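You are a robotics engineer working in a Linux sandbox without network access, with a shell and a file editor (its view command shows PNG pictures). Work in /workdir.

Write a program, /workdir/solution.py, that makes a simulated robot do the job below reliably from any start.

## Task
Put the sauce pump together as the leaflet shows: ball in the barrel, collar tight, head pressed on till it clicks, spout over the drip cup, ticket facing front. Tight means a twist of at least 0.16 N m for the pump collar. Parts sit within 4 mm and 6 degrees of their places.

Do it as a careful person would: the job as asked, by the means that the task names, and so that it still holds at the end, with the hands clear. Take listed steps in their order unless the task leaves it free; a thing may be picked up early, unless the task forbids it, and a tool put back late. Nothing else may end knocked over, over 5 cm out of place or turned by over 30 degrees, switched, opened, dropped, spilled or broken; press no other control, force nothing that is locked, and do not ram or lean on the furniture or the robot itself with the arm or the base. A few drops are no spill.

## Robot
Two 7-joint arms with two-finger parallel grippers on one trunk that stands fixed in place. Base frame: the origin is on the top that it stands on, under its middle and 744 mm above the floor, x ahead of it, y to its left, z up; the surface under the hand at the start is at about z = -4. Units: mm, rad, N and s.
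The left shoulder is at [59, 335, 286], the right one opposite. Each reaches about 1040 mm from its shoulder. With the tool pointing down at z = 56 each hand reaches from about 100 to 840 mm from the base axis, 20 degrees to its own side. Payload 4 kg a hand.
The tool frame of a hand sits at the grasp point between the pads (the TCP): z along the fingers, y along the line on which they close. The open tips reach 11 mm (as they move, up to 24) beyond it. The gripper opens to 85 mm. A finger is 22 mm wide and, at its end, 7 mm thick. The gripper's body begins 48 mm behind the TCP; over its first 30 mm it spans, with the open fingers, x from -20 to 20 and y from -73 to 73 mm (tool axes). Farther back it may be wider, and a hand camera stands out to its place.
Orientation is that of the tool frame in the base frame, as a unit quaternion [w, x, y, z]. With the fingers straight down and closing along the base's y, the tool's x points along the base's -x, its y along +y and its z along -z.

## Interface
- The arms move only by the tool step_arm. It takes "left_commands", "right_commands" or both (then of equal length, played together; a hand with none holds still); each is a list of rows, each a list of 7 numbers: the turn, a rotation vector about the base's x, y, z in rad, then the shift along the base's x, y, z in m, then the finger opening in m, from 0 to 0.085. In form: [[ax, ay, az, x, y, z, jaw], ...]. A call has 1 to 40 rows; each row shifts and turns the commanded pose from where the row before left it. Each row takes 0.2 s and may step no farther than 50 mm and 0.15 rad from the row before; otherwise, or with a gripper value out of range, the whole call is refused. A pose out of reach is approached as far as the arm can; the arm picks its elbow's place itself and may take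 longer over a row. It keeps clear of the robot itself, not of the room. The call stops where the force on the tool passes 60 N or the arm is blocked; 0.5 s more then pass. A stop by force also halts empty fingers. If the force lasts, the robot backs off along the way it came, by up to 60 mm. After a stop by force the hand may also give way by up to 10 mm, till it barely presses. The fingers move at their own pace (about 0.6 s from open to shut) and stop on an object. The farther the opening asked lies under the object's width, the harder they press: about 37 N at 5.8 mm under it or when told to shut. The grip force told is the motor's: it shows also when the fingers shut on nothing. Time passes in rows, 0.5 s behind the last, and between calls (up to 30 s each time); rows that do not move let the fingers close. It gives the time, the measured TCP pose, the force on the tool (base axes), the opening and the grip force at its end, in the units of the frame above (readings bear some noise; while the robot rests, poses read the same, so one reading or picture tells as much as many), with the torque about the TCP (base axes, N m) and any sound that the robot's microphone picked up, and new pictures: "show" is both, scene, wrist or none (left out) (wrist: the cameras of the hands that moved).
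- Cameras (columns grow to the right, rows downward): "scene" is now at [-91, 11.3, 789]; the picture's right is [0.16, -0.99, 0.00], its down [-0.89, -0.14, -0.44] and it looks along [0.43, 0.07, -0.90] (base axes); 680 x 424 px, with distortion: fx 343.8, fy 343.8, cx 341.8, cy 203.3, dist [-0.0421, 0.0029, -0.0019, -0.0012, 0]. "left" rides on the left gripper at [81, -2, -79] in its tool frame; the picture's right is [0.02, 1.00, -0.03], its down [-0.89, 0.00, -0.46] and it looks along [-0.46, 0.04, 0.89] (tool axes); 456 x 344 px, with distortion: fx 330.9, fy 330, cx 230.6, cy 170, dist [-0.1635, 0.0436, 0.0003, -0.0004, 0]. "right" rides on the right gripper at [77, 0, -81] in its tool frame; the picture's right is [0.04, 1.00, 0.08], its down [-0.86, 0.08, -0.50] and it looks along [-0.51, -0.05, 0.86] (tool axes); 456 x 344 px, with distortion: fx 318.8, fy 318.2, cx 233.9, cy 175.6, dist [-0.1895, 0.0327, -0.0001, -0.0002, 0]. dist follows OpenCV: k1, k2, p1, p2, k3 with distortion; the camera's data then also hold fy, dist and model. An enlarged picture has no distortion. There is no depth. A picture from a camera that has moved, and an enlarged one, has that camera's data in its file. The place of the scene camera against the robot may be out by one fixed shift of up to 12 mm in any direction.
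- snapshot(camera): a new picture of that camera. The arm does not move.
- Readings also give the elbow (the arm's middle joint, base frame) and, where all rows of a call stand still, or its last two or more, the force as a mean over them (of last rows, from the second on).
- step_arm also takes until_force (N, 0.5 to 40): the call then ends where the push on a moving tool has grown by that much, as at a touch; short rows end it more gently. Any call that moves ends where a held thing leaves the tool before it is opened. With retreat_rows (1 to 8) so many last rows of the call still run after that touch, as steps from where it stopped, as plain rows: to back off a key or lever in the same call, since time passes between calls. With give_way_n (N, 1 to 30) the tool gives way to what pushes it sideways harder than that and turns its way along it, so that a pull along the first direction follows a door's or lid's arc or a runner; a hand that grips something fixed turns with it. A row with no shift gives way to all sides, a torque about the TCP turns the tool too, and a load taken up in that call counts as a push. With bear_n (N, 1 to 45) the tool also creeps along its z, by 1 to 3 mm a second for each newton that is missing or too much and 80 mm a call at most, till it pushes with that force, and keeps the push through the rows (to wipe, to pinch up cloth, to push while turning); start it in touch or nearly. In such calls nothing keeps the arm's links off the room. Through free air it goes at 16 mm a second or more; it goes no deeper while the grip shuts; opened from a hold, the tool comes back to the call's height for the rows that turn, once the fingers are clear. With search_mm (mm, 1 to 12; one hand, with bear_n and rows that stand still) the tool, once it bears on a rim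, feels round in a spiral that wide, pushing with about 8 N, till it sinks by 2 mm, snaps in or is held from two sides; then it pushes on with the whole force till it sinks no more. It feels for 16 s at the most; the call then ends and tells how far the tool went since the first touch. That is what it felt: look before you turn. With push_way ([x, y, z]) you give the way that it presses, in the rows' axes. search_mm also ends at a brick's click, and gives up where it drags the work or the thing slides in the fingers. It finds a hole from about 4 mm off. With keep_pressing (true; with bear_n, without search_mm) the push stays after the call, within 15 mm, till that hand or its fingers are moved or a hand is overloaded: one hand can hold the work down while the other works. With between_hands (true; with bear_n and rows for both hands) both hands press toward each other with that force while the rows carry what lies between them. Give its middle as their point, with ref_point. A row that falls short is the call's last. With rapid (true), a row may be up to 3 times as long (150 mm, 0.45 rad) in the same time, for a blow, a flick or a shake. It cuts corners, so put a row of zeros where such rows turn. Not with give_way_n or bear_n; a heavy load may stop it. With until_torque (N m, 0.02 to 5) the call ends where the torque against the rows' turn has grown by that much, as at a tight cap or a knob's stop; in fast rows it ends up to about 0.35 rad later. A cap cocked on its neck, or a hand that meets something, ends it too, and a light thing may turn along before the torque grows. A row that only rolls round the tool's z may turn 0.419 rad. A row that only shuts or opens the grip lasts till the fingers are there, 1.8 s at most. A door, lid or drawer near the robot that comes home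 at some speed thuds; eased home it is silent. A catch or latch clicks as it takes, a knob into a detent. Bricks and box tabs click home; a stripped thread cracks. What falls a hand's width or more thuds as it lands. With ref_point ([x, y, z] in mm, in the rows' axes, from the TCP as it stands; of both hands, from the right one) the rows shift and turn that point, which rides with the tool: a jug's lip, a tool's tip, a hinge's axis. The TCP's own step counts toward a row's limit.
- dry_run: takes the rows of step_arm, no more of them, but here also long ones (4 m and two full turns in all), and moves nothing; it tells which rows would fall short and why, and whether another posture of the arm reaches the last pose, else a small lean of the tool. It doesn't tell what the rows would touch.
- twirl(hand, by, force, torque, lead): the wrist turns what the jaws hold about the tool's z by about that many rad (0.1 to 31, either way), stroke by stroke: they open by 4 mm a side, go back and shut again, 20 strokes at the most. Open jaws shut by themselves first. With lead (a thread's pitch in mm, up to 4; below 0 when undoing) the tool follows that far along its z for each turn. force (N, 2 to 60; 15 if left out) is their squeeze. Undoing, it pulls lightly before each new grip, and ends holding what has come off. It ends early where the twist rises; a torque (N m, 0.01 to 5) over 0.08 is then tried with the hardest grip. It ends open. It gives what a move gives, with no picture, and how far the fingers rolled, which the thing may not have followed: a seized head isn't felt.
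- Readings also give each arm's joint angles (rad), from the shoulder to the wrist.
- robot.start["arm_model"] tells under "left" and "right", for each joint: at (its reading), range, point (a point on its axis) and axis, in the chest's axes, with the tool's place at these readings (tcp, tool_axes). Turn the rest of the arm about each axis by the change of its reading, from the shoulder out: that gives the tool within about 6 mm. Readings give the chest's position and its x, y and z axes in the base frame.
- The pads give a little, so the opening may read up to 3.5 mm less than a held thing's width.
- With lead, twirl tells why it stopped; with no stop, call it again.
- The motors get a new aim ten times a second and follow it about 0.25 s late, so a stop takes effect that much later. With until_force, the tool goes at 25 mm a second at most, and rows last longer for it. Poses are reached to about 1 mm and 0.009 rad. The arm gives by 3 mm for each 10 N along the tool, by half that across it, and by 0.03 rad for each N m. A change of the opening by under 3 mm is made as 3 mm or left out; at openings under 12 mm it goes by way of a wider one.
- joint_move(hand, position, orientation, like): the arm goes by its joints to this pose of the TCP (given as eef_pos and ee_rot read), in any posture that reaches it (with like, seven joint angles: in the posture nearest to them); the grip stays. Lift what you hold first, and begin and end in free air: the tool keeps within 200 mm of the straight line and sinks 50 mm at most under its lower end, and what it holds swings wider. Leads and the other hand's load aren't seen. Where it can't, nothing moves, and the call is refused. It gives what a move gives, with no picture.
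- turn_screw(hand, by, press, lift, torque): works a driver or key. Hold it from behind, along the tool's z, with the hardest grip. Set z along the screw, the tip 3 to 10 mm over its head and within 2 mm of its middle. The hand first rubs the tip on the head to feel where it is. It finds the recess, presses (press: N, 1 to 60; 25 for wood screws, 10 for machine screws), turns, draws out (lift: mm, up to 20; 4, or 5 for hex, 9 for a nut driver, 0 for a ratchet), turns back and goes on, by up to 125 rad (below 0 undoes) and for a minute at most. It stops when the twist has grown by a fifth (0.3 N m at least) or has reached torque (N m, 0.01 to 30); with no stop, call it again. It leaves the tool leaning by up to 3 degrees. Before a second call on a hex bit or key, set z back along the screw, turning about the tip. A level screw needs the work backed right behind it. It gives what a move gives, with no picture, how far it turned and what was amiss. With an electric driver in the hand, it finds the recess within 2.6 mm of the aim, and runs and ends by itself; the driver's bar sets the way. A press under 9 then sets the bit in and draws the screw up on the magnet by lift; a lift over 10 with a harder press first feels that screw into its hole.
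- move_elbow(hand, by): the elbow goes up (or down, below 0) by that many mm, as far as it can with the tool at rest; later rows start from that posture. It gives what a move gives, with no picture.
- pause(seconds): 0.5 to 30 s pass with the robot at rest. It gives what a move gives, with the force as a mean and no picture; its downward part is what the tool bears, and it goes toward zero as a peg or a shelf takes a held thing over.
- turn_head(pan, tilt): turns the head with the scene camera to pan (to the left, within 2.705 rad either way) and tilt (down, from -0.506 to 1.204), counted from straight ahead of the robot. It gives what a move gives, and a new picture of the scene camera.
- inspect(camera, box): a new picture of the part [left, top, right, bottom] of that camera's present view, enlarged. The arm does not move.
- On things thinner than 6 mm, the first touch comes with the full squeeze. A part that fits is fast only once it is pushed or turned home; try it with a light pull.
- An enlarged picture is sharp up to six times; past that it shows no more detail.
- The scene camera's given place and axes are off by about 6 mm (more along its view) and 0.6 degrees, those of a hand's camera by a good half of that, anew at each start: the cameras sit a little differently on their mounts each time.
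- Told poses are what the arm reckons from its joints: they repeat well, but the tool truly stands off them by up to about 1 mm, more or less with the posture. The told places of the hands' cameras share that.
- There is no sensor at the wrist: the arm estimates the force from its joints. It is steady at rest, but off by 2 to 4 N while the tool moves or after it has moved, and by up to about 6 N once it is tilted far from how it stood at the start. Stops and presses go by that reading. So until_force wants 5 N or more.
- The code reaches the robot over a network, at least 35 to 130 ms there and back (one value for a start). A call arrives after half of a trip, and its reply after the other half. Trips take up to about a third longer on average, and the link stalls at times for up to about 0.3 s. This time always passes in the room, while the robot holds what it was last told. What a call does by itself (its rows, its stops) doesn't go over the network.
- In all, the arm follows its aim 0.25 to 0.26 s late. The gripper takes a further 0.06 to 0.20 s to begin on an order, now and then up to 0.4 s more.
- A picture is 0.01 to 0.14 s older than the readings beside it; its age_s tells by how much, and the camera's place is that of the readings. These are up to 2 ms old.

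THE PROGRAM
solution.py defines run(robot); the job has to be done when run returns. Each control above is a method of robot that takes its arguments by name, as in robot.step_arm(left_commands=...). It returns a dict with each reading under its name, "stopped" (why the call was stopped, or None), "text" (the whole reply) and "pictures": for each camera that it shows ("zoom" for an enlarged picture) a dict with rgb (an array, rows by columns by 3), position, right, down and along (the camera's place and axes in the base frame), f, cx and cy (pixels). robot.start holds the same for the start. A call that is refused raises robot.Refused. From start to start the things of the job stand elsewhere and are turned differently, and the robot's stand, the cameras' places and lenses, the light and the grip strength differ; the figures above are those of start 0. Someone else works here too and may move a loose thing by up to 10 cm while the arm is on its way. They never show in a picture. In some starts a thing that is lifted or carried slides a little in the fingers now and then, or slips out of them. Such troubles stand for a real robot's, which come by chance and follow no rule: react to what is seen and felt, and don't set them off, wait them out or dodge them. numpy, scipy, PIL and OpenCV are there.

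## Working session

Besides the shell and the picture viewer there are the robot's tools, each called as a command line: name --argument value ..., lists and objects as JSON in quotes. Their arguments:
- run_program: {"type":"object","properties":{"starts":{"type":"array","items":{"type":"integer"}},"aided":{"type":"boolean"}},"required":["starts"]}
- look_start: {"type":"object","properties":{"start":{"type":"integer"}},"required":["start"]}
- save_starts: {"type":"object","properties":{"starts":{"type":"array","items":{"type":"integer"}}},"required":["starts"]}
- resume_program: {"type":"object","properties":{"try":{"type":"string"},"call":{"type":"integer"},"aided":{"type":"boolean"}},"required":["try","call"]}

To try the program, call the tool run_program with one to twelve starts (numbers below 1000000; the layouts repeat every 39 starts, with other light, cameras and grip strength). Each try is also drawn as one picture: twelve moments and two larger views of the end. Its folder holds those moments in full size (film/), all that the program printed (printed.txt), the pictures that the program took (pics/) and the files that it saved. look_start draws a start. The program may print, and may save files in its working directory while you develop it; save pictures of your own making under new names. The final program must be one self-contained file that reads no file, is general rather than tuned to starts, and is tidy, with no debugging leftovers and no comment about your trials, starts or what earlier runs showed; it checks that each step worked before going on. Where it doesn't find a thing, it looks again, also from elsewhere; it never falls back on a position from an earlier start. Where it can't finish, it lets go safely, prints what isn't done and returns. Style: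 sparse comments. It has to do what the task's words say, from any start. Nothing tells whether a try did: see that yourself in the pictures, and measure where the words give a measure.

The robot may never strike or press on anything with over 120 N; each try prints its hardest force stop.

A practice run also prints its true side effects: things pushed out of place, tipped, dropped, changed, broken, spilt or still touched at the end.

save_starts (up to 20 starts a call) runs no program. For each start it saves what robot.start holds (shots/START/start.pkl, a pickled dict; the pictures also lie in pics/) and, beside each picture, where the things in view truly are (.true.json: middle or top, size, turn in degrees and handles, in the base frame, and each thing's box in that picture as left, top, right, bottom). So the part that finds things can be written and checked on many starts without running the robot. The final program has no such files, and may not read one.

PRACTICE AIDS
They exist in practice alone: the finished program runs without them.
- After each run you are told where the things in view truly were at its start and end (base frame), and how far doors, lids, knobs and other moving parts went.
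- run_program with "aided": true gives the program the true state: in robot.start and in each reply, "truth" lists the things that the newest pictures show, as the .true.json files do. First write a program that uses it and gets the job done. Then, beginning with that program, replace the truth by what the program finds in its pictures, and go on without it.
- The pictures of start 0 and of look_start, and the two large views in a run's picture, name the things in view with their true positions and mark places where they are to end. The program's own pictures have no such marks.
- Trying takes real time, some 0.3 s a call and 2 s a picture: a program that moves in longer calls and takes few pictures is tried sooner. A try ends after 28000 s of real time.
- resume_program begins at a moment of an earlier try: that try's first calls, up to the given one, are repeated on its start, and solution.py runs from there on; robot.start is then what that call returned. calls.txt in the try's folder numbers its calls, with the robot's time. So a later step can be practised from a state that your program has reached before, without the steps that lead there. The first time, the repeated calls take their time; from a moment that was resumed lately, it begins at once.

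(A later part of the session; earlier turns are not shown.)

```bash
cd /workdir && cat src/55_motion.py src/60_sight.py
```

```text
# ---------------------------------------------------------------- travel

class Mover:
    """Takes the hands from place to place without touching anything."""

    ROOM, ALOFT = 22.0, 460.0
    WAYS = [EZ] + [unit(level(k * PI / 4) + slope * EZ) for slope in (1, 0) for k in range(8)]

    def __init__(self, rig, world):
        self.rig, self.world = rig, world
        self.busy, self.failures, self.bad_holds = None, [], []

    def gauge(self, arm, jaw):
        """A function that tells how much room a hand and its load have at a pose."""
        points = np.vstack([body.cloud for body in self.rig.bodies(arm) + self.world.without() + [arm.sweep]])
        riders = [hand_model("hand", jaw)] + ([arm.load] if arm.load else [])

        def room(T):
            bodies = [rider.moved(T @ rider.at) for rider in riders]
            return min(min(body.clearance(points, self.ROOM), body.foot - self.world.table) for body in bodies)

        return room

    def climb(self, arm, T, jaw, top):
        """Poses from T up to a height that edge away from whatever is near."""
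        room = self.gauge(arm, jaw)
        path, here = [T], room(T)
        least = min(here - 1.5, 12)
        while T[2, 3] < top and len(path) < 50:
            stride, choices = np.clip(1.4 * here, 5, 30), []
            for way in self.WAYS:
                step = arm.within_reach(shifted(T, way * stride))
                choices.append((room(step), step))
                if choices[-1][0] >= (self.ROOM if here > 4 or way is not EZ else least):
                    break
            here, T = max(choices, key=lambda choice: choice[0] + 0.3 * choice[1][2, 3])
            if here < least:
                break
            path.append(T)
        return path

    def arc(self, arm, a, b):
        """Poses from a to b that swing round the shoulder and keep the wrist off its stop."""
        start, end, roll = arm.posture(a), arm.posture(b), arm.present_posture()[3]
        start[3] = roll + wrap(start[3] - roll)
        change = end - start
        turning = np.hypot(change[0] + change[3], norm(change[4:]))
        count = int(max(turning / 0.13, norm(b[:3, 3] - a[:3, 3]) / 38)) + 1
        poses = [arm.pose_of(start + change * k / count) for k in range(1, count + 1)]
        for T, z in zip(poses, np.linspace(a[2, 3], b[2, 3], count + 1)[1:]):
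            T[2, 3] = z
        return [arm.within_reach(T) for T in poses]

    def routes(self, arm, goal, jaw, heights):
        """Ways to the goal as (up, across, down), the low and roomy ones first."""
        legs = self.climb(arm, arm.aim, arm.opening, heights[-1]), self.climb(arm, goal, jaw, heights[-1])
        room, narrow = self.gauge(arm, max(arm.opening, jaw)), []
        for height in heights:
            if all(leg[-1][2, 3] >= height for leg in legs):
                up, down = (leg[:1 + sum(T[2, 3] < height for T in leg)] for leg in legs)
                across = self.arc(arm, up[-1], down[-1])
                width, route = min(map(room, up[-1:] + across)), (up[1:], across, down[-2::-1])
                if width >= self.ROOM:
                    yield route
                elif width >= 5:
                    narrow.append((width, route))
        yield from (route for _, route in sorted(narrow, key=first, reverse=True))

    def travel(self, arm, goal, jaw=None):
        """Takes a hand to a pose. A new opening is set on the way, where there is room for it."""
        jaw = arm.jaw if jaw is None or arm.load else jaw
        if is_near(arm.aim, goal, 3, 0.03) and jaw == arm.jaw:
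            return
        heights = max(arm.aim[2, 3], goal[2, 3]) + np.array([0, 15, 40, 70, 110, 150, 200, 260, 330])
        for up, across, down in itertools.islice(self.routes(arm, goal, jaw, heights), 4):
            route = up + across + down
            if arm.can_follow(route):
                if jaw != arm.jaw:
                    arm.move(up)
                    arm.set_jaw(jaw)
                    route = across + down
                return arm.move(route)
        for up, across, down in self.routes(arm, goal, jaw, [self.ALOFT]):
            arm.move(up)
            arm.set_jaw(jaw)
            for k in 0, len(across) // 3, 2 * len(across) // 3, len(across) - 1:
                if arm.jump(across[k]) and arm.can_follow(across[k:] + down):
                    return arm.move(across[k:] + down)
        raise Trouble(f"there is no clear way for the {arm.side} hand")

    def park(self, arm):
        """Puts a hand aside, from where its camera watches the stand."""
        place = np.array([230.0, 600 * arm.sign, 350])
        out = heading(place - (self.world["stand"].origin if "stand" in self.world.bodies else (350, 0, 0)))
        self.travel(arm, pose(place, turn(level(out + PI / 2) * 0.5) @ turn(EZ * out) @ DOWN), 85.0)

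    def park_all(self, besides=None):
        for arm in sorted(self.rig.arms, key=lambda arm: -abs(arm.aim[1, 3])):
            if arm is not besides:
                self.park(arm)

    def unwind(self, arm):
        """Turns an arm whose shoulder has wound itself up back to its plain posture, high over the table."""
        joints = np.abs(arm.reading("joint angles"))
        if joints[0] > 2.8 or joints[2] > 1.5 and not arm.load:
            with suppress(Trouble):
                self.travel(arm, arm.pose_of([0, 400, 440, arm.posture(arm.aim)[3], 0, 0]))
                arm.jump(arm.aim)

    def bring(self, arm, goal, jaw=None):
        """Travels with the other hand out of the way. A goal that can't be reached is avoided from then on."""
        self.park_all(besides=arm)
        self.busy = arm
        self.unwind(arm)
        try:
            self.travel(arm, goal, jaw)
        except Trouble:
            self.failures.append((arm, goal))
            raise

    def effort(self, arm, T):
        """How awkward a pose is for an arm."""
        roll, stretch = abs(arm.posture(T)[3]), norm(arm.wrist(T))
        if roll > 2.7 or T[2, 2] > -0.5 or not (arm.reaches(T) and arm.reaches(shifted(T, 50 * EZ))):
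            return np.inf
        cost = 6 * ramp(roll, 1.5, 2.7) ** 2 + 3 * ramp(stretch, 640, 720) ** 2 + 3 * ramp(stretch, 330, 256) ** 2
        cost += 6 * ramp(T[2, 2], -0.7, -0.5)
        cost += sum(10 * ramp(np.abs(T - F)[:3, :3].max(), 0.9, 0) for other, F in self.failures
                    if other is arm and norm((T - F)[:2, 3]) < 50)
        return cost + 0.1 * roll + 0.2 * np.abs(T - arm.aim)[:3, :3].max() + 0.001 * norm((T - arm.aim)[:3, 3])

    def crowding(self, T, jaw, ignored):
        """How near a hand comes to other things at a pose or a little above, and how much they block its camera."""
        hand, bodies = hand_model("hand", jaw).moved(T), self.world.without(*ignored)
        points = np.vstack([body.cloud for body in bodies] + [body.cloud - 25 * EZ for body in bodies if body.name == "head"])
        room = hand.clearance(points[points[:, 2] > hand.foot - 0.3], 16)
        fixed = np.vstack([body.cloud + back * T[:3, 2] for body in self.rig.fixtures for back in (0, 110)])
        room = min(room, hand.clearance(fixed) - 10)
        if room < 1.5 or hand.foot < self.world.table + 0.4:
            return np.inf
        tips = hand.point(circle(8) * 10 + EZ * fingertip(jaw))
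        hidden = ~in_sight(tips, hand.point((80, 0, -80)) + 30 * EZ, bodies, 15)
        return 14 * ramp(room, 16, 1.5) ** 2 + 3 * hidden.mean()

    def best_pose(self, options, jaw, ignored=(), limit=np.inf):
        """The cheapest of some (arm, tool pose) pairs, as (cost, arm, pose)."""
        best = limit, None, None
        for effort, arm, T in sorted(((self.effort(*option), *option) for option in options), key=first):
            if effort >= best[0]:
                break
            cost = effort + self.crowding(T, jaw, ignored)
            if cost < best[0]:
                best = cost, arm, T
        return best

    def visit(self, options, jaw, ignored=(), lift=0.0):
        """Brings a hand over the best of some (arm, tool pose) pairs, and returns that pair."""
        for _ in range(4):
            _, arm, T = self.best_pose(options, jaw, ignored)
            if arm is None:
                break
            try:
                self.bring(arm, shifted(T, lift * EZ), jaw)
                return arm, T
            except Trouble:
                if arm.load and not arm.is_gripping:
                    raise
                options = [option for option in options if option[1] is not T]
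        raise Trouble("neither hand can get there")


# ---------------------------------------------------------------- looking

def read_print(pictures, ticket):
    """Turns the ticket's frame so that its print faces along minus x, with the blank margin at the foot."""
    flip, backward, inverted = pose(EZ * ticket.height, turn(EX * PI)), 0.0, 0.0
    ticket = ticket.moved(ticket.at @ flip) if ticket.axis[2] < -0.5 else ticket
    y, z = np.mgrid[-20:21, 16:41].reshape(2, -1)
    for picture in pictures:
        facing = unit(picture.eye - ticket.middle) @ ticket.at[:3, 0]
        face = ticket.point(np.c_[np.full(len(y), 2 * np.sign(facing)), y, z])
        pixels = picture.project(face)
        seen = picture.inside(pixels) & in_sight(face, picture.eye, picture.others(ticket))
        if abs(facing) > 0.15 and seen.mean() > 0.3:
            light, top = sample(picture.image, pixels)[:, 1] * seen, seen & (z > 33)
            ink = light < 0.8 * cv2.morphologyEx(light.reshape(41, -1), cv2.MORPH_CLOSE, np.ones((13, 1))).ravel()
            printed = ramp(ink[seen].mean(), 0.03, 0.12)
            backward += facing * seen.mean() * (printed - 0.5)
            if top.sum() > 170:
                inverted += abs(facing) * printed * (0.5 - ramp(ink[top].mean(), 0.01, 0.08))
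    return ticket.moved(ticket.at @ (flip if inverted > 0.15 else HERE) @ upright(0, PI * (backward > 0)))


def agreement(pictures, body, coloured=0.85):
    """How well the pictures show a body where it is thought to be, from 0 to 1."""
    weights, scores = weights_of(pictures, body), np.array([picture.score(body, 0.5, coloured) for picture in pictures])
    return weights @ scores - 0.5 * np.sqrt(weights @ (scores - weights @ scores) ** 2)


def openness(pictures, pot):
    """From 1 where the pot's top looks like a hollow, dark and uneven, to -1 where it looks like a wall."""
    x, y = np.mgrid[-40:41:2, -40:41:2].reshape(2, -1)
    face, votes = pot.point(np.c_[x, y, np.full(len(x), 101)]), []
    terms = np.c_[x, y, x * x, x * y, y * y, np.ones(len(x))]
    for picture in pictures:
        pixels, grey, table = picture.project(face), picture.image.mean(2, np.float32), picture.paint("table") > 0.5
        light = sample(cv2.GaussianBlur(grey, (0, 0), 1.2), pixels) / (np.median(grey[table]) if table.sum() > 200 else 120)
        seen = picture.inside(pixels) & in_sight(face, picture.eye, picture.others(pot)) & (light < 0.85)
        if unit(picture.eye - face.mean(0)) @ pot.axis > 0.15 and seen.mean() > 0.5:
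            shade = np.log(light[seen] + 0.05)
            uneven = np.median(np.abs(shade - terms[seen] @ np.linalg.lstsq(terms[seen], shade, rcond=None)[0]))
            votes.append(1.2 * ramp(uneven, 0.04, 0.085) + 0.8 * ramp(np.percentile(light[seen], 25), 0.14, 0.05) - 1)
    return np.mean(votes or 0)


def find_mouth(pictures, pot):
    """Turns the pot, a cube from outside, so that its open face is where the pictures show it."""

    def fitted(body):
        views = [copy(picture) for picture in pictures]
        body, = fit(views, [Estimate(body, 6, 0.15, 0.001, pose(body.middle))], 6, 4)
        return agreement(views, body) + openness(views, body) / 3 + 0.05 * (body.axis @ pot.axis > 0.7), body

    centre, turns = on(0, 0, pot.height / 2), [0 * EX, EX * PI, *circle(4) * PI / 2]
    tries = [pot.moved(pot.at @ centre @ pose(R=turn(way)) @ inverse(centre)) for way in turns]
    top, *sides = (openness(pictures, body) for body in tries)
    if top > max(sides):
        return pot
    merit, best = max(map(fitted, tries), key=first)
    return fitted(best)[1] if merit > 0.55 and best.axis @ pot.axis < 0.7 else pot


def settle(pictures, guess):
    """The pose of a thing that lies near a guess and may be tilted in any way."""
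    span, blur, weights = 12 + 0.4 * guess.reach, 1 + guess.reach / 25, weights_of(pictures, guess) + 0.2
    centred = pose(-guess.scale * guess.local(guess.middle))
    turns = Rotation.random(2400 // (LOOKS[guess.name].symmetry or 4), 0).as_matrix()
    tries = sorted((guess.moved(pose(guess.middle, R) @ centred) for R in turns),
                   key=lambda body: -weights @ [picture.best_shift(body, span, blur, 0.85)[1] for picture in pictures])
    for count, span, width in (30, span, 2 * blur), (8, 2 * blur, blur):
        tries = [fit(pictures, [Estimate(body, span, 0.2, 0.001, pose(body.middle))], span, width, width / 4)[0]
                 for body in tries[:count]]
        tries.sort(key=lambda body: -weights @ [p.score(body, width / 4, 0.85) * p.share_seen(body) ** 0.5 for p in pictures])
    return tries[0]


class Sight:
    """Finds and measures things with all three cameras."""

    CLEAR, SURE, LIKELY = 0.62, 0.45, 0.27

    def __init__(self, rig, world, mover):
        self.rig, self.world, self.mover = rig, world, mover

    def survey(self):
        self.mover.park_all()
        lens = self.rig.scene
        corners = lens.pixels(self.rig.head, np.array([(x, y, z) for x, z in ((-90, 0), (780, 280)) for y in both(680)]))
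        data = self.rig.mosaic(lens, np.maximum(corners.min(0), 0), np.minimum(corners.max(0), lens.size), 3, 4)
        overview = Picture(data, lens, self.rig.bodies())
        self.world.map_table(overview)
        return overview

    def view(self, bodies, arm=None, border=10.0, lenses=None):
        """Close-ups of some bodies from each camera that sees them. The given arm's camera is trusted most."""
        names, robot = [body.name for body in bodies], self.rig.bodies()
        screens = [body for body in robot + self.world.without() if body.name not in names]
        points, pictures = np.vstack([thinned(body.cloud, 200) for body in bodies]), []
        for lens in lenses or self.rig.lenses:
            at = self.rig.viewpoint(lens)
            seen = points[lens.covers(at, points) & in_sight(points, at[:3, 3], screens)]
            if len(seen) > 0.08 * len(points):
                picture = Picture(self.rig.close_up(lens, seen, border), lens, robot, names, seen.mean(0))
                picture.screens = screens + bodies
                if arm and lens is arm.lens:
                    picture.slack = 0.2
                pictures.append(picture)
        return pictures

    def measure(self, body, arm=None, span=5.0, rise=9.0):
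        """The body's pose as the cameras see it now, how well they agree, and how many good views there were."""
        pictures = self.view([body], arm, span + 6)
        if not pictures:
            return body, 0.0, 0
        if body.name == "spring":
            best = max(pictures, key=lambda picture: picture.share_seen(body) * picture.density(body.middle))
            phases = [body.moved(body.at @ upright(0, k * PI / 3)) for k in range(6)]
            body = max(phases, key=lambda phase: best.best_shift(phase, span, 0.4)[1])
        gap, frame = self.world.gap_under(body), pose(pictures[0].focus)
        rests = abs(gap) < 2.4 and body.foot < self.world.table + 15
        body, rise = body.moved(shifted(body.at, -gap * rests * EZ)), 0 if rests else rise
        spin = 0.0 if is_upright(body) and not LOOKS[body.name].symmetry else 0.15
        sway, twist = spin * EZ, (0, 0, 0) if body.name == "ball" else (0.02, 0.02, 0.1)
        if body.name == "ticket" and is_upright(body):
            frame, sway, twist = upright(body.origin, body.yaw), 0.2 * EY, (0.02, 0.06, 0.05)
        body = best_place(pictures, body, frame, (span, span, rise), sway)
        if body.name == "head" and is_upright(body):
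            body = best_place(pictures, body, upright(body.origin, body.yaw), (span, 0, rise), 0.22 * EY)
        estimate = Estimate(body, (2, 2, 2 if rise else 0.3), twist, 0.01, frame)
        body = fit(pictures, [estimate], 1.0, 1.2)[0].resized(self.world.scale, pictures[0].focus)
        if body.name == "ticket":
            body = read_print(pictures, body)
        elif body.name == "pot":
            body = find_mouth(pictures, body)
        elif not LOOKS[body.name].symmetry and abs(body.axis[2]) < 0.9:
            body = body.moved(body.at @ upright(0, heading(-body.at[2, :3])))
        score = agreement(pictures, body) * (body.foot > self.world.table - 4)
        return body, score, sum(picture.share_seen(body) > 0.4 for picture in pictures)

    def measure_held(self, arm, parent):
        """Measures how a part sits in the fingers, together with the thing that is to take it."""
        frame = arm.at @ on(0, 0, fingertip(arm.opening) - 8)
        others, turns = [self.world[parent]] if parent else [], arm.load.name != "ball"
        best, found = self.LIKELY if turns else 0.1, None
        for span, twist in ((11, 0.35), (22, 1.3)):
            pictures = self.view([arm.held] + others, arm, 40 * twist)
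            if parent == "lid":
                others = [best_place(pictures, others[0], HERE, (5, 5, 0), 0 * EZ)]
            held = best_place(pictures, arm.held, frame, (span, 0, span), EY * twist * turns, span / 9)
            estimates = [Estimate(held, (2, 0.4, 2), np.multiply((0.01, 0.03, 0.02), turns), 0.002, frame)]
            estimates += [Estimate(body, (1, 1, 0.3), (0.003, 0.003, 0.01), 0.001, pose(body.middle)) for body in others]
            bodies = fit(pictures, estimates, span / 11, span / 9)
            if held.name == "ticket":
                bodies[0] = read_print(pictures, bodies[0])
            score = agreement(pictures, bodies[0], 0.6) * (arm.hand.clearance(bodies[0].cloud) < 2.5)
            if score > best:
                best, found = score + 0.08, bodies
            if score > self.SURE:
                break
        if not found:
            raise Trouble(f"the {arm.load.name} is not seen in the fingers")
        arm.load = found[0].moved(inverse(arm.at) @ found[0].at)
        for body in found[1:]:
            self.world.put(body)

    def point_camera(self, target, distance, slant, screens=()):
        rolls = np.linspace(-2.4, 2.4, 9)
        options = [(arm, arm.gaze(target, distance, roll, slant)) for arm in self.rig.arms for roll in rolls]
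        clear = [(arm, T) for arm, T in options if in_sight(target[None], (T @ arm.mount)[:3, 3], screens)[0]]
        return self.mover.visit(clear if len(clear) > 3 else options, 85.0)[0]

    def look_down_on(self, body):
        slant = 0.3 if body.name == "spring" else 0.0
        return self.measure(body, self.point_camera(body.middle, 290, slant, self.world.without(body.name)))

    def contents(self, barrel):
        """Which parts lie in the barrel. Seen from above, they show light against its dark floor."""
        lens = self.point_camera(barrel.point((0, 0, 70)), 290, 0.0).lens
        picture = Picture(self.rig.close_up(lens, barrel.corners, 10), lens)

        def light(radii, z):
            rings = np.vstack([circle(48) * radius + EZ * z for radius in radii])
            return sample(picture.image, picture.project(barrel.point(rings))).mean(1)

        dark, zones = 0.15 * np.median(light([16], 116)), {"ball": range(2, 6), "spring": range(6, 14)}
        return [name for name, radii in zones.items() if np.mean(light(radii, 75) < dark) < 0.43]

    def update(self, body, least=LIKELY):
        """Measures a thing where it is expected. Returns whether it is there."""
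        body, score, _ = self.measure(body, self.mover.busy)
        if score >= least:
            self.world.put(body)
        return score >= least

    def refresh(self, name):
        """Measures a thing again, and searches for it if it is not where it was."""
        if name in self.world.bodies:
            body, score, views = self.measure(self.world[name], self.mover.busy)
            if score < self.LIKELY or not views:
                with suppress(Trouble):
                    body, score, views = self.look_down_on(self.world[name])
            if score >= self.LIKELY:
                self.world.put(body)
                return body
        return self.search(name)

    def search(self, name):
        self.find([name], self.survey(), aslant=name != "ball")
        if name not in self.world.bodies:
            raise Missing(f"the {name} is nowhere to be seen")
        return self.world[name]

    def check(self, names):
        """Makes sure that things still lie where they lay, as far as a camera sees them."""
        moved = []
        for body in [self.world[name] for name in names if name in self.world.bodies]:
            scores = []
            for lens in self.rig.lenses:
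                if not scores or max(scores) < self.LIKELY:
                    scores += [picture.best_shift(body, 3, 0.5, True)[1] for picture in self.view([body], lenses=[lens])
                               if picture.share_seen(body) > 0.7]
            if scores and max(scores) < self.LIKELY:
                moved.append(body.name)
        for name in moved:
            with suppress(Trouble):
                self.refresh(name)

    def calibrate(self, overview):
        """Corrects all cameras by the finger pads and by the stand seen from several sides."""
        score, stand = (self.world.matches(overview, "stand", 0 * EZ) + [(0, None)])[0]
        if score < self.LIKELY:
            raise Trouble("the stand is not in sight")
        self.world.put(stand)
        self.world.find_obstacles(overview)
        pictures, pads = self.view([stand], border=30), []
        for arm in self.rig.arms:
            hand = pad_model(arm.side + " hand", arm.opening, arm.at)
            pads.append(Estimate(hand, 0.1, 0.001, 0))
            for side in (1, -1):
                pad = hand.point([(x, side * y, z) for x in both(11) for y in (42, 50) for z in (-26, 11)])
                pictures.append(Picture(self.rig.close_up(arm.lens, pad, 9), arm.lens, [hand], [hand.name], pad.mean(0)))
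                pictures[-1].slack = 0.05
            for distance, roll, slant in ((330, 1.6, 0.5), (480, 0.0, 0.15), (330, -1.6, 0.5)):
                with suppress(Trouble):
                    self.mover.travel(arm, arm.within_reach(arm.gaze(stand.middle, distance, roll * arm.sign, slant)))
                    pictures += self.view([stand], arm, 30, [arm.lens])
            self.mover.park(arm)
        for span, width in ((24, 3.0), (3, 1.0)):
            estimate = Estimate(stand, 20, (0.002, 0.002, 0.1), 0.03)
            stand = fit(pictures, [estimate] + pads, span, width, lenses=self.rig.lenses)[0]
        if agreement([p for p in pictures if p.shows(stand)], stand) < self.LIKELY:
            raise Trouble("the cameras do not agree on the stand")
        self.world.put(stand.moved(upright(stand.origin, stand.yaw)))
        self.world.table, self.world.scale = stand.origin[2], stand.scale
        self.world.map_table(overview)
        self.world.find_obstacles(overview)

    def hand_views(self):
        """Pictures from the hands into the well and all over the table."""
        well = self.world["stand"].origin
        places = [well] + [np.array([x, y * side, 0]) for x, y in ((160, 480), (400, 330), (130, 130)) for side in (1, -1)]
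        for place in places:
            with suppress(Trouble):
                lens = self.point_camera(place, 430, 0.1 if place is well else 0.35).lens
                yield Picture(self.rig.mosaic(lens, np.zeros(2), 1.0 * lens.size, 2, 2), lens, self.rig.bodies())

    def verify(self, guess, least):
        """Measures a thing where it may be, from near by if in doubt. Returns the score and the body."""
        body, score, views = self.measure(guess)
        if score > max(least, self.LIKELY) and (views < 2 or score < self.SURE):
            with suppress(Trouble):
                body, score, views = self.look_down_on(body)
        return score * (views > 0), body

    def recognise(self, picture, name, aslant):
        """Looks for a thing in a picture, upright first, and checks the likely places from all sides."""
        best, places, enough = (0.0, None), [], self.CLEAR if aslant else self.SURE
        for lying in [0 * EZ] + LOOKS[name].lying:
            matches = self.world.matches(picture, name, lying) if best[0] < enough else []
            places += matches
            for score, guess in matches[:3]:
                if score > max(0.17, 0.55 * matches[0][0]):
                    best = max(best, self.verify(guess, best[0]), key=first)
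        places += [best] if best[0] > self.LIKELY else []
        for score, guess in distinct(places, 50)[:2] if aslant else ():
            if best[0] < enough and score > 0.1:
                pictures = self.view([guess], None, 15 + 0.6 * guess.reach)
                score, body = self.verify(settle(pictures, guess), best[0]) if pictures else best
                best, enough = (score, body) if score > best[0] + 0.05 else best, self.SURE
        return best

    def find(self, names, overview, aslant=False):
        """Searches for things anew, till it is sure of each or has looked everywhere."""
        doubtful = {name: (self.LIKELY + 0.05, None) for name in names}
        for name in names:
            self.world.bodies.pop(name, None)
        for picture in itertools.chain([overview], self.hand_views()):
            for name in list(doubtful):
                score, body = self.recognise(picture, name, aslant)
                if score > self.SURE:
                    self.world.put(body)
                    del doubtful[name]
                elif score > doubtful[name][0]:
                    doubtful[name] = score, body
            if not doubtful:
                break
        for _, body in doubtful.values():
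            if body:
                self.world.put(body)
```

```bash
cd /workdir && cat src/50_robot.py; cat hooks.py; cat st.py
```

```text
# ---------------------------------------------------------------- the robot

class Trouble(Exception):
    """A step did not go as planned."""


class Missing(Trouble):
    """A thing was not found although the cameras looked everywhere."""


class Unsafe(Exception):
    """The hands keep meeting things where the way seems clear."""


class Arm:
    def __init__(self, rig, side):
        self.rig, self.side, self.sign = rig, side, 1 if side == "left" else -1
        self.lens = Lens(side, rig.readings["pictures"][side])
        self.mount = inverse(self.at) @ told_pose(self.lens.data)
        self.shoulder = np.array([60.0, 330.0 * self.sign, 286.0])
        self.sweep = Body(side + " upper arm", ARM_SWEEP, on(*self.shoulder[:2]))
        self.aim, self.samples, self.jaw, self.load = self.at, 1, 85.0, None

    def reading(self, name):
        return np.array(self.rig.readings[f"{self.side}_{name}"])

    @property
    def at(self):
        rotation = Rotation.from_quat(np.roll(self.reading("ee_rot"), -1))
        return pose(self.reading("eef_pos"), rotation.as_matrix())

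    @property
    def opening(self):
        return float(self.reading("opening"))

    @property
    def is_gripping(self):
        return self.opening > self.jaw + 1.2

    @property
    def hand(self):
        return hand_model(self.side + " hand", self.opening).moved(self.at)

    @property
    def held(self):
        return self.load.moved(self.at @ self.load.at)

    def bodies(self):
        wrist, elbow = self.shoulder + self.wrist(self.at), self.reading("elbow")
        links = Body(self.side + " arm", [rod(self.shoulder, elbow, 54), rod(elbow, wrist, 48)])
        return [self.hand, links] + ([self.held] if self.load else [])

    def wrist(self, T):
        return T[:3, 3] - WRIST_TO_TCP * T[:3, 2] - self.shoulder

    def posture(self, T):
        """The wrist's azimuth, radius and height, the hand's roll from outward, and its tilt."""
        wrist, tilt = self.wrist(T), swing(-EZ, T[:3, 2])
        roll = wrap(heading(turn(-tilt) @ T[:3, 0]) - heading(wrist))
        return np.array([heading(wrist), norm(wrist[:2]), wrist[2], roll, *tilt[:2]])

    def pose_of(self, posture):
        azimuth, radius, height, roll, *tilt = posture
        R = turn([*tilt, 0]) @ turn(EZ * (azimuth + roll)) @ DOWN
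        return pose(self.shoulder + radius * level(azimuth) + height * EZ + WRIST_TO_TCP * R[:, 2], R)

    def present_posture(self):
        posture, roll = self.posture(self.aim), -self.sign * self.reading("joint angles")[6]
        posture[3] = roll + wrap(posture[3] - roll)
        return posture

    def within_reach(self, T):
        """The nearest pose at the same height that the wrist can take."""
        wrist = self.wrist(T)
        limits = np.sqrt(np.maximum(np.square(REACH) - wrist[2] ** 2, 200 ** 2))
        outward = level(heading(wrist))
        T = shifted(T, outward * (np.clip(norm(wrist[:2]), *limits) - norm(wrist[:2])))
        return pose(T[:3, 3], turn(np.cross(outward, EZ) * max(self.bend(T) - BEND, 0)) @ T[:3, :3])

    def bend(self, T):
        """The angle between forearm and tool, with the elbow up."""
        wrist = self.wrist(T)
        span = np.clip(norm(wrist), *REACH)
        pitch = np.arcsin(unit(wrist)[2]) - np.arccos((FOREARM ** 2 + span ** 2 - UPPER_ARM ** 2) / (2 * FOREARM * span))
        return norm(swing(np.cos(pitch) * level(heading(wrist)) + np.sin(pitch) * EZ, T[:3, 2]))

    def reaches(self, T):
        wrist = self.wrist(T)
        return REACH[0] < norm(wrist) < REACH[1] and norm(wrist[:2]) > 200 and 0.15 < self.bend(T) < BEND

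    def gaze(self, target, distance, roll, slant):
        """The tool pose that aims the camera at a point, rolled from outward and slanted from straight down."""
        R = turn(EZ * (heading(target - self.shoulder) + roll)) @ turn(EY * slant) @ DOWN
        R = R @ turn(swing(self.mount[:3, 2], EZ))
        camera = pose(R=R) @ self.mount @ self.lens.fix
        return pose(target - camera[:3, 3] - distance * camera[:3, 2], R)

    def rows(self, poses, stride, twist=0.14):
        rows = []
        for a, b in zip([self.aim] + list(poses), poses):
            rotation, shift = rotvec_of(b[:3, :3] @ a[:3, :3].T), b[:3, 3] - a[:3, 3]
            count = int(max(norm(shift) / stride, norm(rotation) / twist)) + 1
            rows += [np.r_[rotation / count, shift / count / 1000, self.jaw / 1000].tolist()] * count
        return rows

    def can_follow(self, poses):
        rows = self.rows(poses[::-len(poses) // 20][::-1], 1e3, 1.5)
        return "every row is in reach" in self.rig.call("dry_run", **{self.side + "_commands": rows})["text"]

    def play(self, poses, stride, rest, **options):
        rows = self.rows(poses, stride) + [[0.0] * 6 + [self.jaw / 1000]] * rest
        for k in range(0, len(rows), 40):
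            reply = self.rig.call("step_arm", **{self.side + "_commands": rows[k:k + 40]}, **options)
            if reply["stopped"] or "out of reach" in reply["text"]:
                break
        return reply

    def follow(self, poses, stride=48.0, rest=0, **options):
        """Moves through the poses and keeps track of the commanded pose."""
        start, goal = self.aim, poses[-1] if len(poses) else self.aim
        reply = self.play(poses, stride, rest, **options)
        miss = self.at[:3, 3] - goal[:3, 3]
        if "row's line" in (reply["stopped"] or ""):
            way = unit(goal[:3, 3] - start[:3, 3])
            self.aim = shifted(goal, way * (miss @ way))
        elif reply["stopped"] or "bear_n" in options or not is_near(self.at, goal, 1.8, 0.02):
            self.aim, self.samples = self.at, 1
        elif len(poses) and not options:
            self.samples = min(self.samples + 1, 8)
            self.aim = shifted(goal, miss / self.samples)
        else:
            self.aim = goal
        return reply

    def move(self, poses, stride=48.0):
        """Moves through free air."""
        if not poses:
            return
        stopped = self.follow(poses, stride, rest=1)["stopped"]
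        if not stopped and not is_near(self.aim, poses[-1], 1.8, 0.02) and is_near(self.at, poses[-1], 30, 0.1):
            stopped = self.follow(poses[-1:], stride, rest=1)["stopped"]
        if stopped and "left the tool" in stopped:
            raise Trouble("it slipped out of the fingers")
        self.rig.bumps += bool(stopped)
        if stopped and self.rig.bumps > 2:
            raise Unsafe("the hands keep meeting things on their way")
        if stopped or not is_near(self.at, poses[-1], 10, 0.06):
            raise Trouble(f"the {self.side} hand {'met something' if stopped else 'fell short'}")

    def jump(self, T):
        """Tries to go to a pose by the joints, and by stages into a posture far from their ends."""
        azimuth, _, _, roll, *_ = self.posture(T)
        plain = np.array([-self.sign * azimuth, 0.3, 0, 1.3, 0, 1.6, -self.sign * roll])
        for share in 1 / 3, 1 / 2, 1:
            with suppress(Trouble):
                self.rig.call("joint_move", hand=self.side, position=T[:3, 3].tolist(),
                              orientation=np.roll(Rotation.from_matrix(T[:3, :3]).as_quat(), 1).tolist(),
                              like=(share * plain + (1 - share) * self.reading("joint angles")).tolist())
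        self.aim, self.samples = self.at, 1
        return is_near(self.at, T, 10, 0.06)

    def rise(self, height):
        self.move([shifted(self.aim, height * EZ)], stride=15)

    def draw_back(self, height):
        """Rises by a height along the tool's own axis."""
        self.move([self.within_reach(shifted(self.aim, height * self.aim[:3, 2] / self.aim[2, 2]))], stride=15)

    def set_jaw(self, jaw):
        self.jaw = float(jaw)
        self.follow([], rest=2)

    def lower(self, goal, force):
        """Goes to the goal or to a touch, and returns how far it stayed above the goal."""
        self.follow([goal], stride=5, until_force=force)
        return self.at[2, 3] - goal[2, 3]

    def feel_for_seat(self, force):
        self.follow([], rest=2, bear_n=force, search_mm=3, push_way=[0, 0, -1])

    def push(self, goal, force):
        """Pushes down to the goal, the force or a click.

        The arm yields sideways under load, so each small step also brings it back over the goal.
        """
        limit, self.rig.clicked = self.reading("force")[2] + force, False
        for _ in range(30):
            above = (self.at - goal)[2, 3]
            if self.rig.clicked or above < 0 or self.reading("force")[2] > limit:
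                break
            aim = shifted(goal, EZ * (above - 1.5)) @ inverse(self.at) @ self.aim
            stopped = self.play([aim], 15, 1)["stopped"]
            self.aim = self.at if stopped else aim
        self.follow([shifted(goal, EZ * (self.at - goal)[2, 3])], rest=1)


class Rig:
    """The robot with its latest readings, arms and cameras."""

    def __init__(self, robot):
        self.robot, self.readings = robot, dict(robot.start)
        self.bumps, self.clicked = 0, False
        self.arms = [Arm(self, "left"), Arm(self, "right")]
        self.scene = Lens("scene", robot.start["pictures"]["scene"])
        self.lenses = [self.scene] + [arm.lens for arm in self.arms]
        self.head = told_pose(self.scene.data)
        self.fixtures = [MAST] + [Body(arm.side + " base", ARM_BASE, on(*arm.shoulder[:2])) for arm in self.arms]

    def call(self, name, **arguments):
        try:
            reply = getattr(self.robot, name)(**arguments)
        except self.robot.Refused as refusal:
            raise Trouble(f"{name} was refused: {refusal}") from refusal
        self.readings.update(reply)
        self.clicked |= any(sound in str(reply.get("heard")) for sound in ("snap", "click"))
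        return reply

    def bodies(self, besides=None):
        return self.fixtures + [body for arm in self.arms if arm is not besides for body in arm.bodies()]

    def turn_head(self, pan, tilt):
        self.head = told_pose(self.call("turn_head", pan=pan, tilt=tilt)["pictures"]["scene"])

    def viewpoint(self, lens):
        told = [arm.at @ arm.mount for arm in self.arms if arm.lens is lens] or [self.head]
        return told[0] @ lens.fix

    def enlarge(self, lens, low, high):
        box = np.r_[np.maximum(low, 0), np.minimum(high, lens.size)].tolist()
        return self.call("inspect", camera=lens.name, box=box)["pictures"]["zoom"]

    def close_up(self, lens, points, border):
        """A picture of some points with a border in mm, enlarged no more than is sharp."""
        at = self.viewpoint(lens)
        pixels, border = lens.pixels(at, points), border * lens.data["f"] / norm(points.mean(0) - at[:3, 3])
        half = lens.size * np.clip(np.max((np.ptp(pixels, axis=0) + 2 * border) / lens.size), 1 / 6, 1) / 2
        middle = np.clip((pixels.min(0) + pixels.max(0)) / 2, half, lens.size - half)
        return self.enlarge(lens, middle - half, middle + half)

    def mosaic(self, lens, low, high, columns, rows):
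        """One picture of a box, put together from enlarged tiles."""
        size = (high - low) / (columns, rows)
        tiles = [self.enlarge(lens, low + size * cell - 2, low + size * cell + size + 2)
                 for cell in itertools.product(range(columns), range(rows))]
        return stitched(self.enlarge(lens, low, high), tiles)


import pickle,time,os,traceback
np.set_printoptions(precision=1,suppress=True,linewidth=170)
NM={'square sauce pot':'pot','sauce pot lid':'lid','pump barrel':'barrel','valve ball':'ball','pump spring':'spring','pump plunger':'plunger','drip cup':'cup','oyster sauce ticket':'ticket','pump collar':'collar','pump head':'head','ticket rest':'rest','draining board':'board','leaflet':'leaflet'}
_H=dict(t0=time.time(),t=0,calls=0,n=0,truth={})
def log(*a): print(f"[{_H['calls']} {_H['t']:.0f}s {time.time()-_H['t0']:.0f}r]",*a,file=open('o.txt','a'))
_call=Rig.call
def _c(self,name,**k):
    try: r=_call(self,name,**k)
    except Trouble as t: log('REFUSED',t); raise
    if name=='joint_move': log('JOINT',k['hand'],r[k['hand']+'_joint angles'])
    _H['calls']+=1; _H['t']=r.get('t',_H['t']); _H['rig']=self
    t=r.get('truth',[]); t=t['things'] if isinstance(t,dict) else t
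    for x in t:
        if x['name'] in NM: _H['truth'][NM[x['name']]]=x
    o={a:b for a,b in k.items() if 'commands' not in a}
    if name=='dry_run' and 'every row is in reach' not in r['text']: log('DRY',r['text'][:400].replace('\n',' '))
    if name in('step_arm','twirl') and (r.get('stopped') or r.get('heard') or o):
        s='left' if 'left_commands' in k or k.get('hand')=='left' else 'right'
        log(' ',name,s,o,'pos',r[s+'_eef_pos'],'F',r[s+'_force'],'open',r[s+'_opening'],'stop:',(r.get('stopped') or '')[:70],'heard:',r.get('heard'))
    print(_H['calls'],name,o,r['text'] if name!='inspect' else '',file=open('texts.txt','a'))
    return r
Rig.call=_c
def _overlay(pic,bodies,text=''):
    im=cv2.cvtColor(np.clip(pic.image,0,255).astype(np.uint8),cv2.COLOR_RGB2BGR)
    for b in bodies:
        if pic.shows(b):
            for p in pic.outline(b)[1]: cv2.circle(im,tuple(np.round(p*16).astype(int).tolist()),10,(0,255,0),-1,cv2.LINE_AA,4)
    k=344/im.shape[0]; im=cv2.resize(im,(int(im.shape[1]*k),344),interpolation=cv2.INTER_AREA); w=im.shape[1]; im=im[:,max(w//2-228,0):w//2+228].copy()
    cv2.putText(im,text,(2,14),0,0.5,(0,0,0),3);cv2.putText(im,text,(2,14),0,0.5,(0,255,255),1)
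    return im
def _dump(f,pictures,bodies):
    B=lambda b:(b.name,b.at,b.scale)
    pickle.dump(([dict({k:v for k,v in p.__dict__.items() if k not in('_fields','_paints','rules','robot')},image=cv2.imencode('.png',p.image.astype(np.uint8))[1],lens=(p.lens.name,p.lens.fix),screens=[B(b) for b in p.screens]) for p in pictures],[B(b) for b in bodies],{k:v for k,v in _H['rig'].readings.items() if k not in('pictures','arm_model')}),open(f,'wb'))
_fit=fit
def fit(pictures,estimates,*a,**k):
    if k.get('lenses') and not os.path.exists('cal.pkl'): _dump('cal.pkl',pictures,[e.body for e in estimates])
    return _fit(pictures,estimates,*a,**k)
_plan=plan_transfer
def plan_transfer(mover,body,seat):
    t=time.time(); p=_plan(mover,body,seat)
    log('plan',body.name,f'{time.time()-t:.1f}r',*((p.arm.side,f'cost {p.cost:.1f} grip {p.grip.cost:.1f} tilt {np.degrees(np.arccos(min(1,-p.pick[2,2]))):.0f} roll {p.arm.posture(p.pick)[3]:.1f}') if p else ('NONE',)))
    return p
_agree=agreement
def agreement(pictures,body,*a):
    s=_agree(pictures,body,*a)
    if sys._getframe(1).f_code.co_name=='fitted': return s
    _=0; _H['n']+=1; t=_H['truth'].get(body.name); os.makedirs('m',exist_ok=True)
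    d=[f'{p.lens.name[0]}{p.score(body,0.5,True):.2f}/{p.score(body,0.5):.2f}@{p.share_seen(body):.1f}' for p in pictures]
    c=(body.cloud.min(0)+body.cloud.max(0))/2
    log(f"m{_H['n']} {body.name} {s:.2f}",*d,'at',c,f'tilt {np.degrees(np.arccos(min(body.axis[2],1))):.1f}',*(('err',c-t['centre']) if t else ()))
    if pictures:
        cv2.imwrite(f"m/{_H['n']}.jpg",np.hstack([_overlay(p,[b for b in p.screens if p.subjects and b.name in p.subjects],f"{_H['n']} {body.name} {x}") for p,x in zip(pictures,d)]))
        _dump(f"m/{_H['n']}.pkl",pictures,[body])
    return s
import sys,types,glob
def _reg():
    m=types.ModuleType(Job.__module__); m.__dict__.update(Job.prepare.__globals__); sys.modules[Job.__module__]=m
Picture.__getstate__=lambda s:dict({k:v for k,v in s.__dict__.items() if k!='rules'},_fields={},_paints={},image=cv2.imencode('.png',s.image.astype(np.uint8))[1])
Picture.__setstate__=lambda s,d:s.__dict__.update(d,_fields={},_paints={},image=cv2.imdecode(d['image'],1))
def _cp(s):
    c=Picture.__new__(Picture); c.__dict__.update(s.__dict__); return c
Picture.__copy__=_cp
Rig.__getstate__=lambda s:dict(s.__dict__,robot=None,readings={k:v for k,v in s.readings.items() if k!='pictures'})
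_STOP=open('/workdir/stop.txt').read().split() if os.path.exists('/workdir/stop.txt') else []
_install=Job.install
def _i(self,step):
    _reg(); log('STEP',step.part)
    if step.part in _STOP: raise Trouble('STOP')
    if not os.path.exists(f'state_{step.part}.pkl'): pickle.dump((self,_H['calls']),open(f'state_{step.part}.pkl','wb'))
    return _install(self,step)
Job.install=_i
_init=Job.__init__; _prepare=Job.prepare
_RESUME=open('/workdir/resume.txt').read().strip() if os.path.exists('/workdir/resume.txt') else ''
def _in(self,robot):
    if _RESUME and robot.start.get('t',1)>0:
        _reg(); j,_H['calls'],_H['only']=min(((*pickle.load(open('/workdir/runs/'+f.split(':')[0],'rb')),f.split(':')[1:]) for f in _RESUME.split()),key=lambda x:abs(x[0].rig.readings['t']-robot.start['t'])+sum(norm(a.reading('eef_pos')-robot.start.get(a.side+'_eef_pos',0)) for a in x[0].rig.arms if a.side+'_eef_pos' in robot.start))
        for s in STEPS:
            if s.part in j.done and s.part in ('barrel','plunger','collar') and s.part in j.world.bodies: j.world.join('lid',s.part,pose(s.place))
        self.__dict__.update(j.__dict__); self.rig.robot=robot; self.rig.bumps=0; self.rig.clicked=False; self.resumed=True; self.mover.bad_holds=[]; self.corrections=0
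        for l in self.rig.lenses: l.casts=[c for c in l.casts if len(c)==3]
        self.rig.readings.update({k:v for k,v in robot.pause(seconds=0.5).items()})
        for a in self.rig.arms:
            if not is_near(a.aim,a.at,3,0.03): a.aim,a.jaw=a.at,min(max(a.opening,0),85.0)
    else: _init(self,robot)
Job.__init__=_in
Job.prepare=lambda s:None if hasattr(s,'resumed') else _prepare(s)

import builtins
def print(*a,**k):
    if 'file' not in k: log('PRINT',*a)
    builtins.print(*a,**k)

import resource,random,json
_fin=Job.finish
def _f(self):
    _fin(self); log('END maxrss',resource.getrusage(resource.RUSAGE_SELF).ru_maxrss//1024,'cpu',round(time.process_time()))
Job.finish=_f
_DROP=json.load(open('/workdir/drop.json')) if os.path.exists('/workdir/drop.json') else {}
random=random.Random(os.urandom(8))
_settle=settle
def settle(pictures,guess):
    _H['s']=_H.get('s',0)+1; os.makedirs('m',exist_ok=True); _dump(f"m/s{_H['s']}.pkl",pictures,[guess]); t=time.process_time()
    b=_settle(pictures,guess); log(f"settle s{_H['s']} {time.process_time()-t:.0f}cpu",len(pictures)); return b
_move=Arm.move
def _m(self,poses,stride=48.0):
    if self.load and len(poses)>3 and self.load.name in _DROP and random.random()<_DROP.pop(self.load.name):
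        rows=self.rows(poses,stride)[:38]; k=random.randrange(1,len(rows)); rows=rows[:k]+[r[:6]+[min(self.opening+14,85)/1000] for r in rows[k:k+1]+[[0.0]*7]]
        self.rig.call('step_arm',**{self.side+'_commands':rows}); self.aim=self.at; log('DROP',self.load.name,self.at[:3,3])
        raise Trouble('dropped on purpose')
    return _move(self,poses,stride)
Arm.move=_m
if _DROP:
    def _assemble(self):
        broken=False
        for step in [s for s in STEPS if s.part in _H.get('only',[])] or STEPS[len(self.done):]:
            if step.part in self.done: self.done.remove(step.part)
            if broken and step.parent!='stand': continue
            try: self.install(step)
            except Trouble as t:
                log('FAIL',step.part,t); broken=True; self.check_grip(True); continue
            self.done.append(step.part)
            if step.part in ("barrel","plunger","collar"): self.world.join(step.parent,step.part,pose(step.place))
    Job.assemble=_assemble
    def print(*a,**k):
        builtins.print(*a,**k) if 'file' in k else log('PRINT',*a)
    _adv=Job.advance
    def _a(self,step):
        _reg(); pickle.dump((self,_H['calls']),open(f"state_{_H['calls']}.pkl",'wb')); return _adv(self,step)
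    Job.advance=_a

import warnings
warnings.showwarning=lambda msg,*a,**k:log('WARN',msg,[f'{f.name}:{f.lineno}' for f in traceback.extract_stack()[-7:-1]])

_miss=Seat.miss
def _ms(self,body):
    r=_miss(self,body)
    if sys._getframe(1).f_code.co_name=='advance': log('miss',self.step.part,round(r[0],1),round(r[1],1),round(np.degrees(r[2]),1))
    return r
Seat.miss=_ms
_mh=Sight.measure_held
def _mh2(self,arm,parent):
    before=arm.load.at; _mh(self,arm,parent)
    log('slide',(arm.load.at-before)[:3,3],np.degrees(rotvec_of(arm.load.at[:3,:3]@before[:3,:3].T)))
Sight.measure_held=_mh2
# load a pickled Job state offline
import sys,types,pickle,build,time
def load(f):
    m=types.ModuleType('<run_path>'); sys.modules['<run_path>']=m
    exec(compile(build.text(['/workdir/hooks.py']).replace("file=open('o.txt','a')","file=sys.stdout"),'sol','exec'),m.__dict__)
    return m,pickle.load(open(f,'rb'))[0]
```

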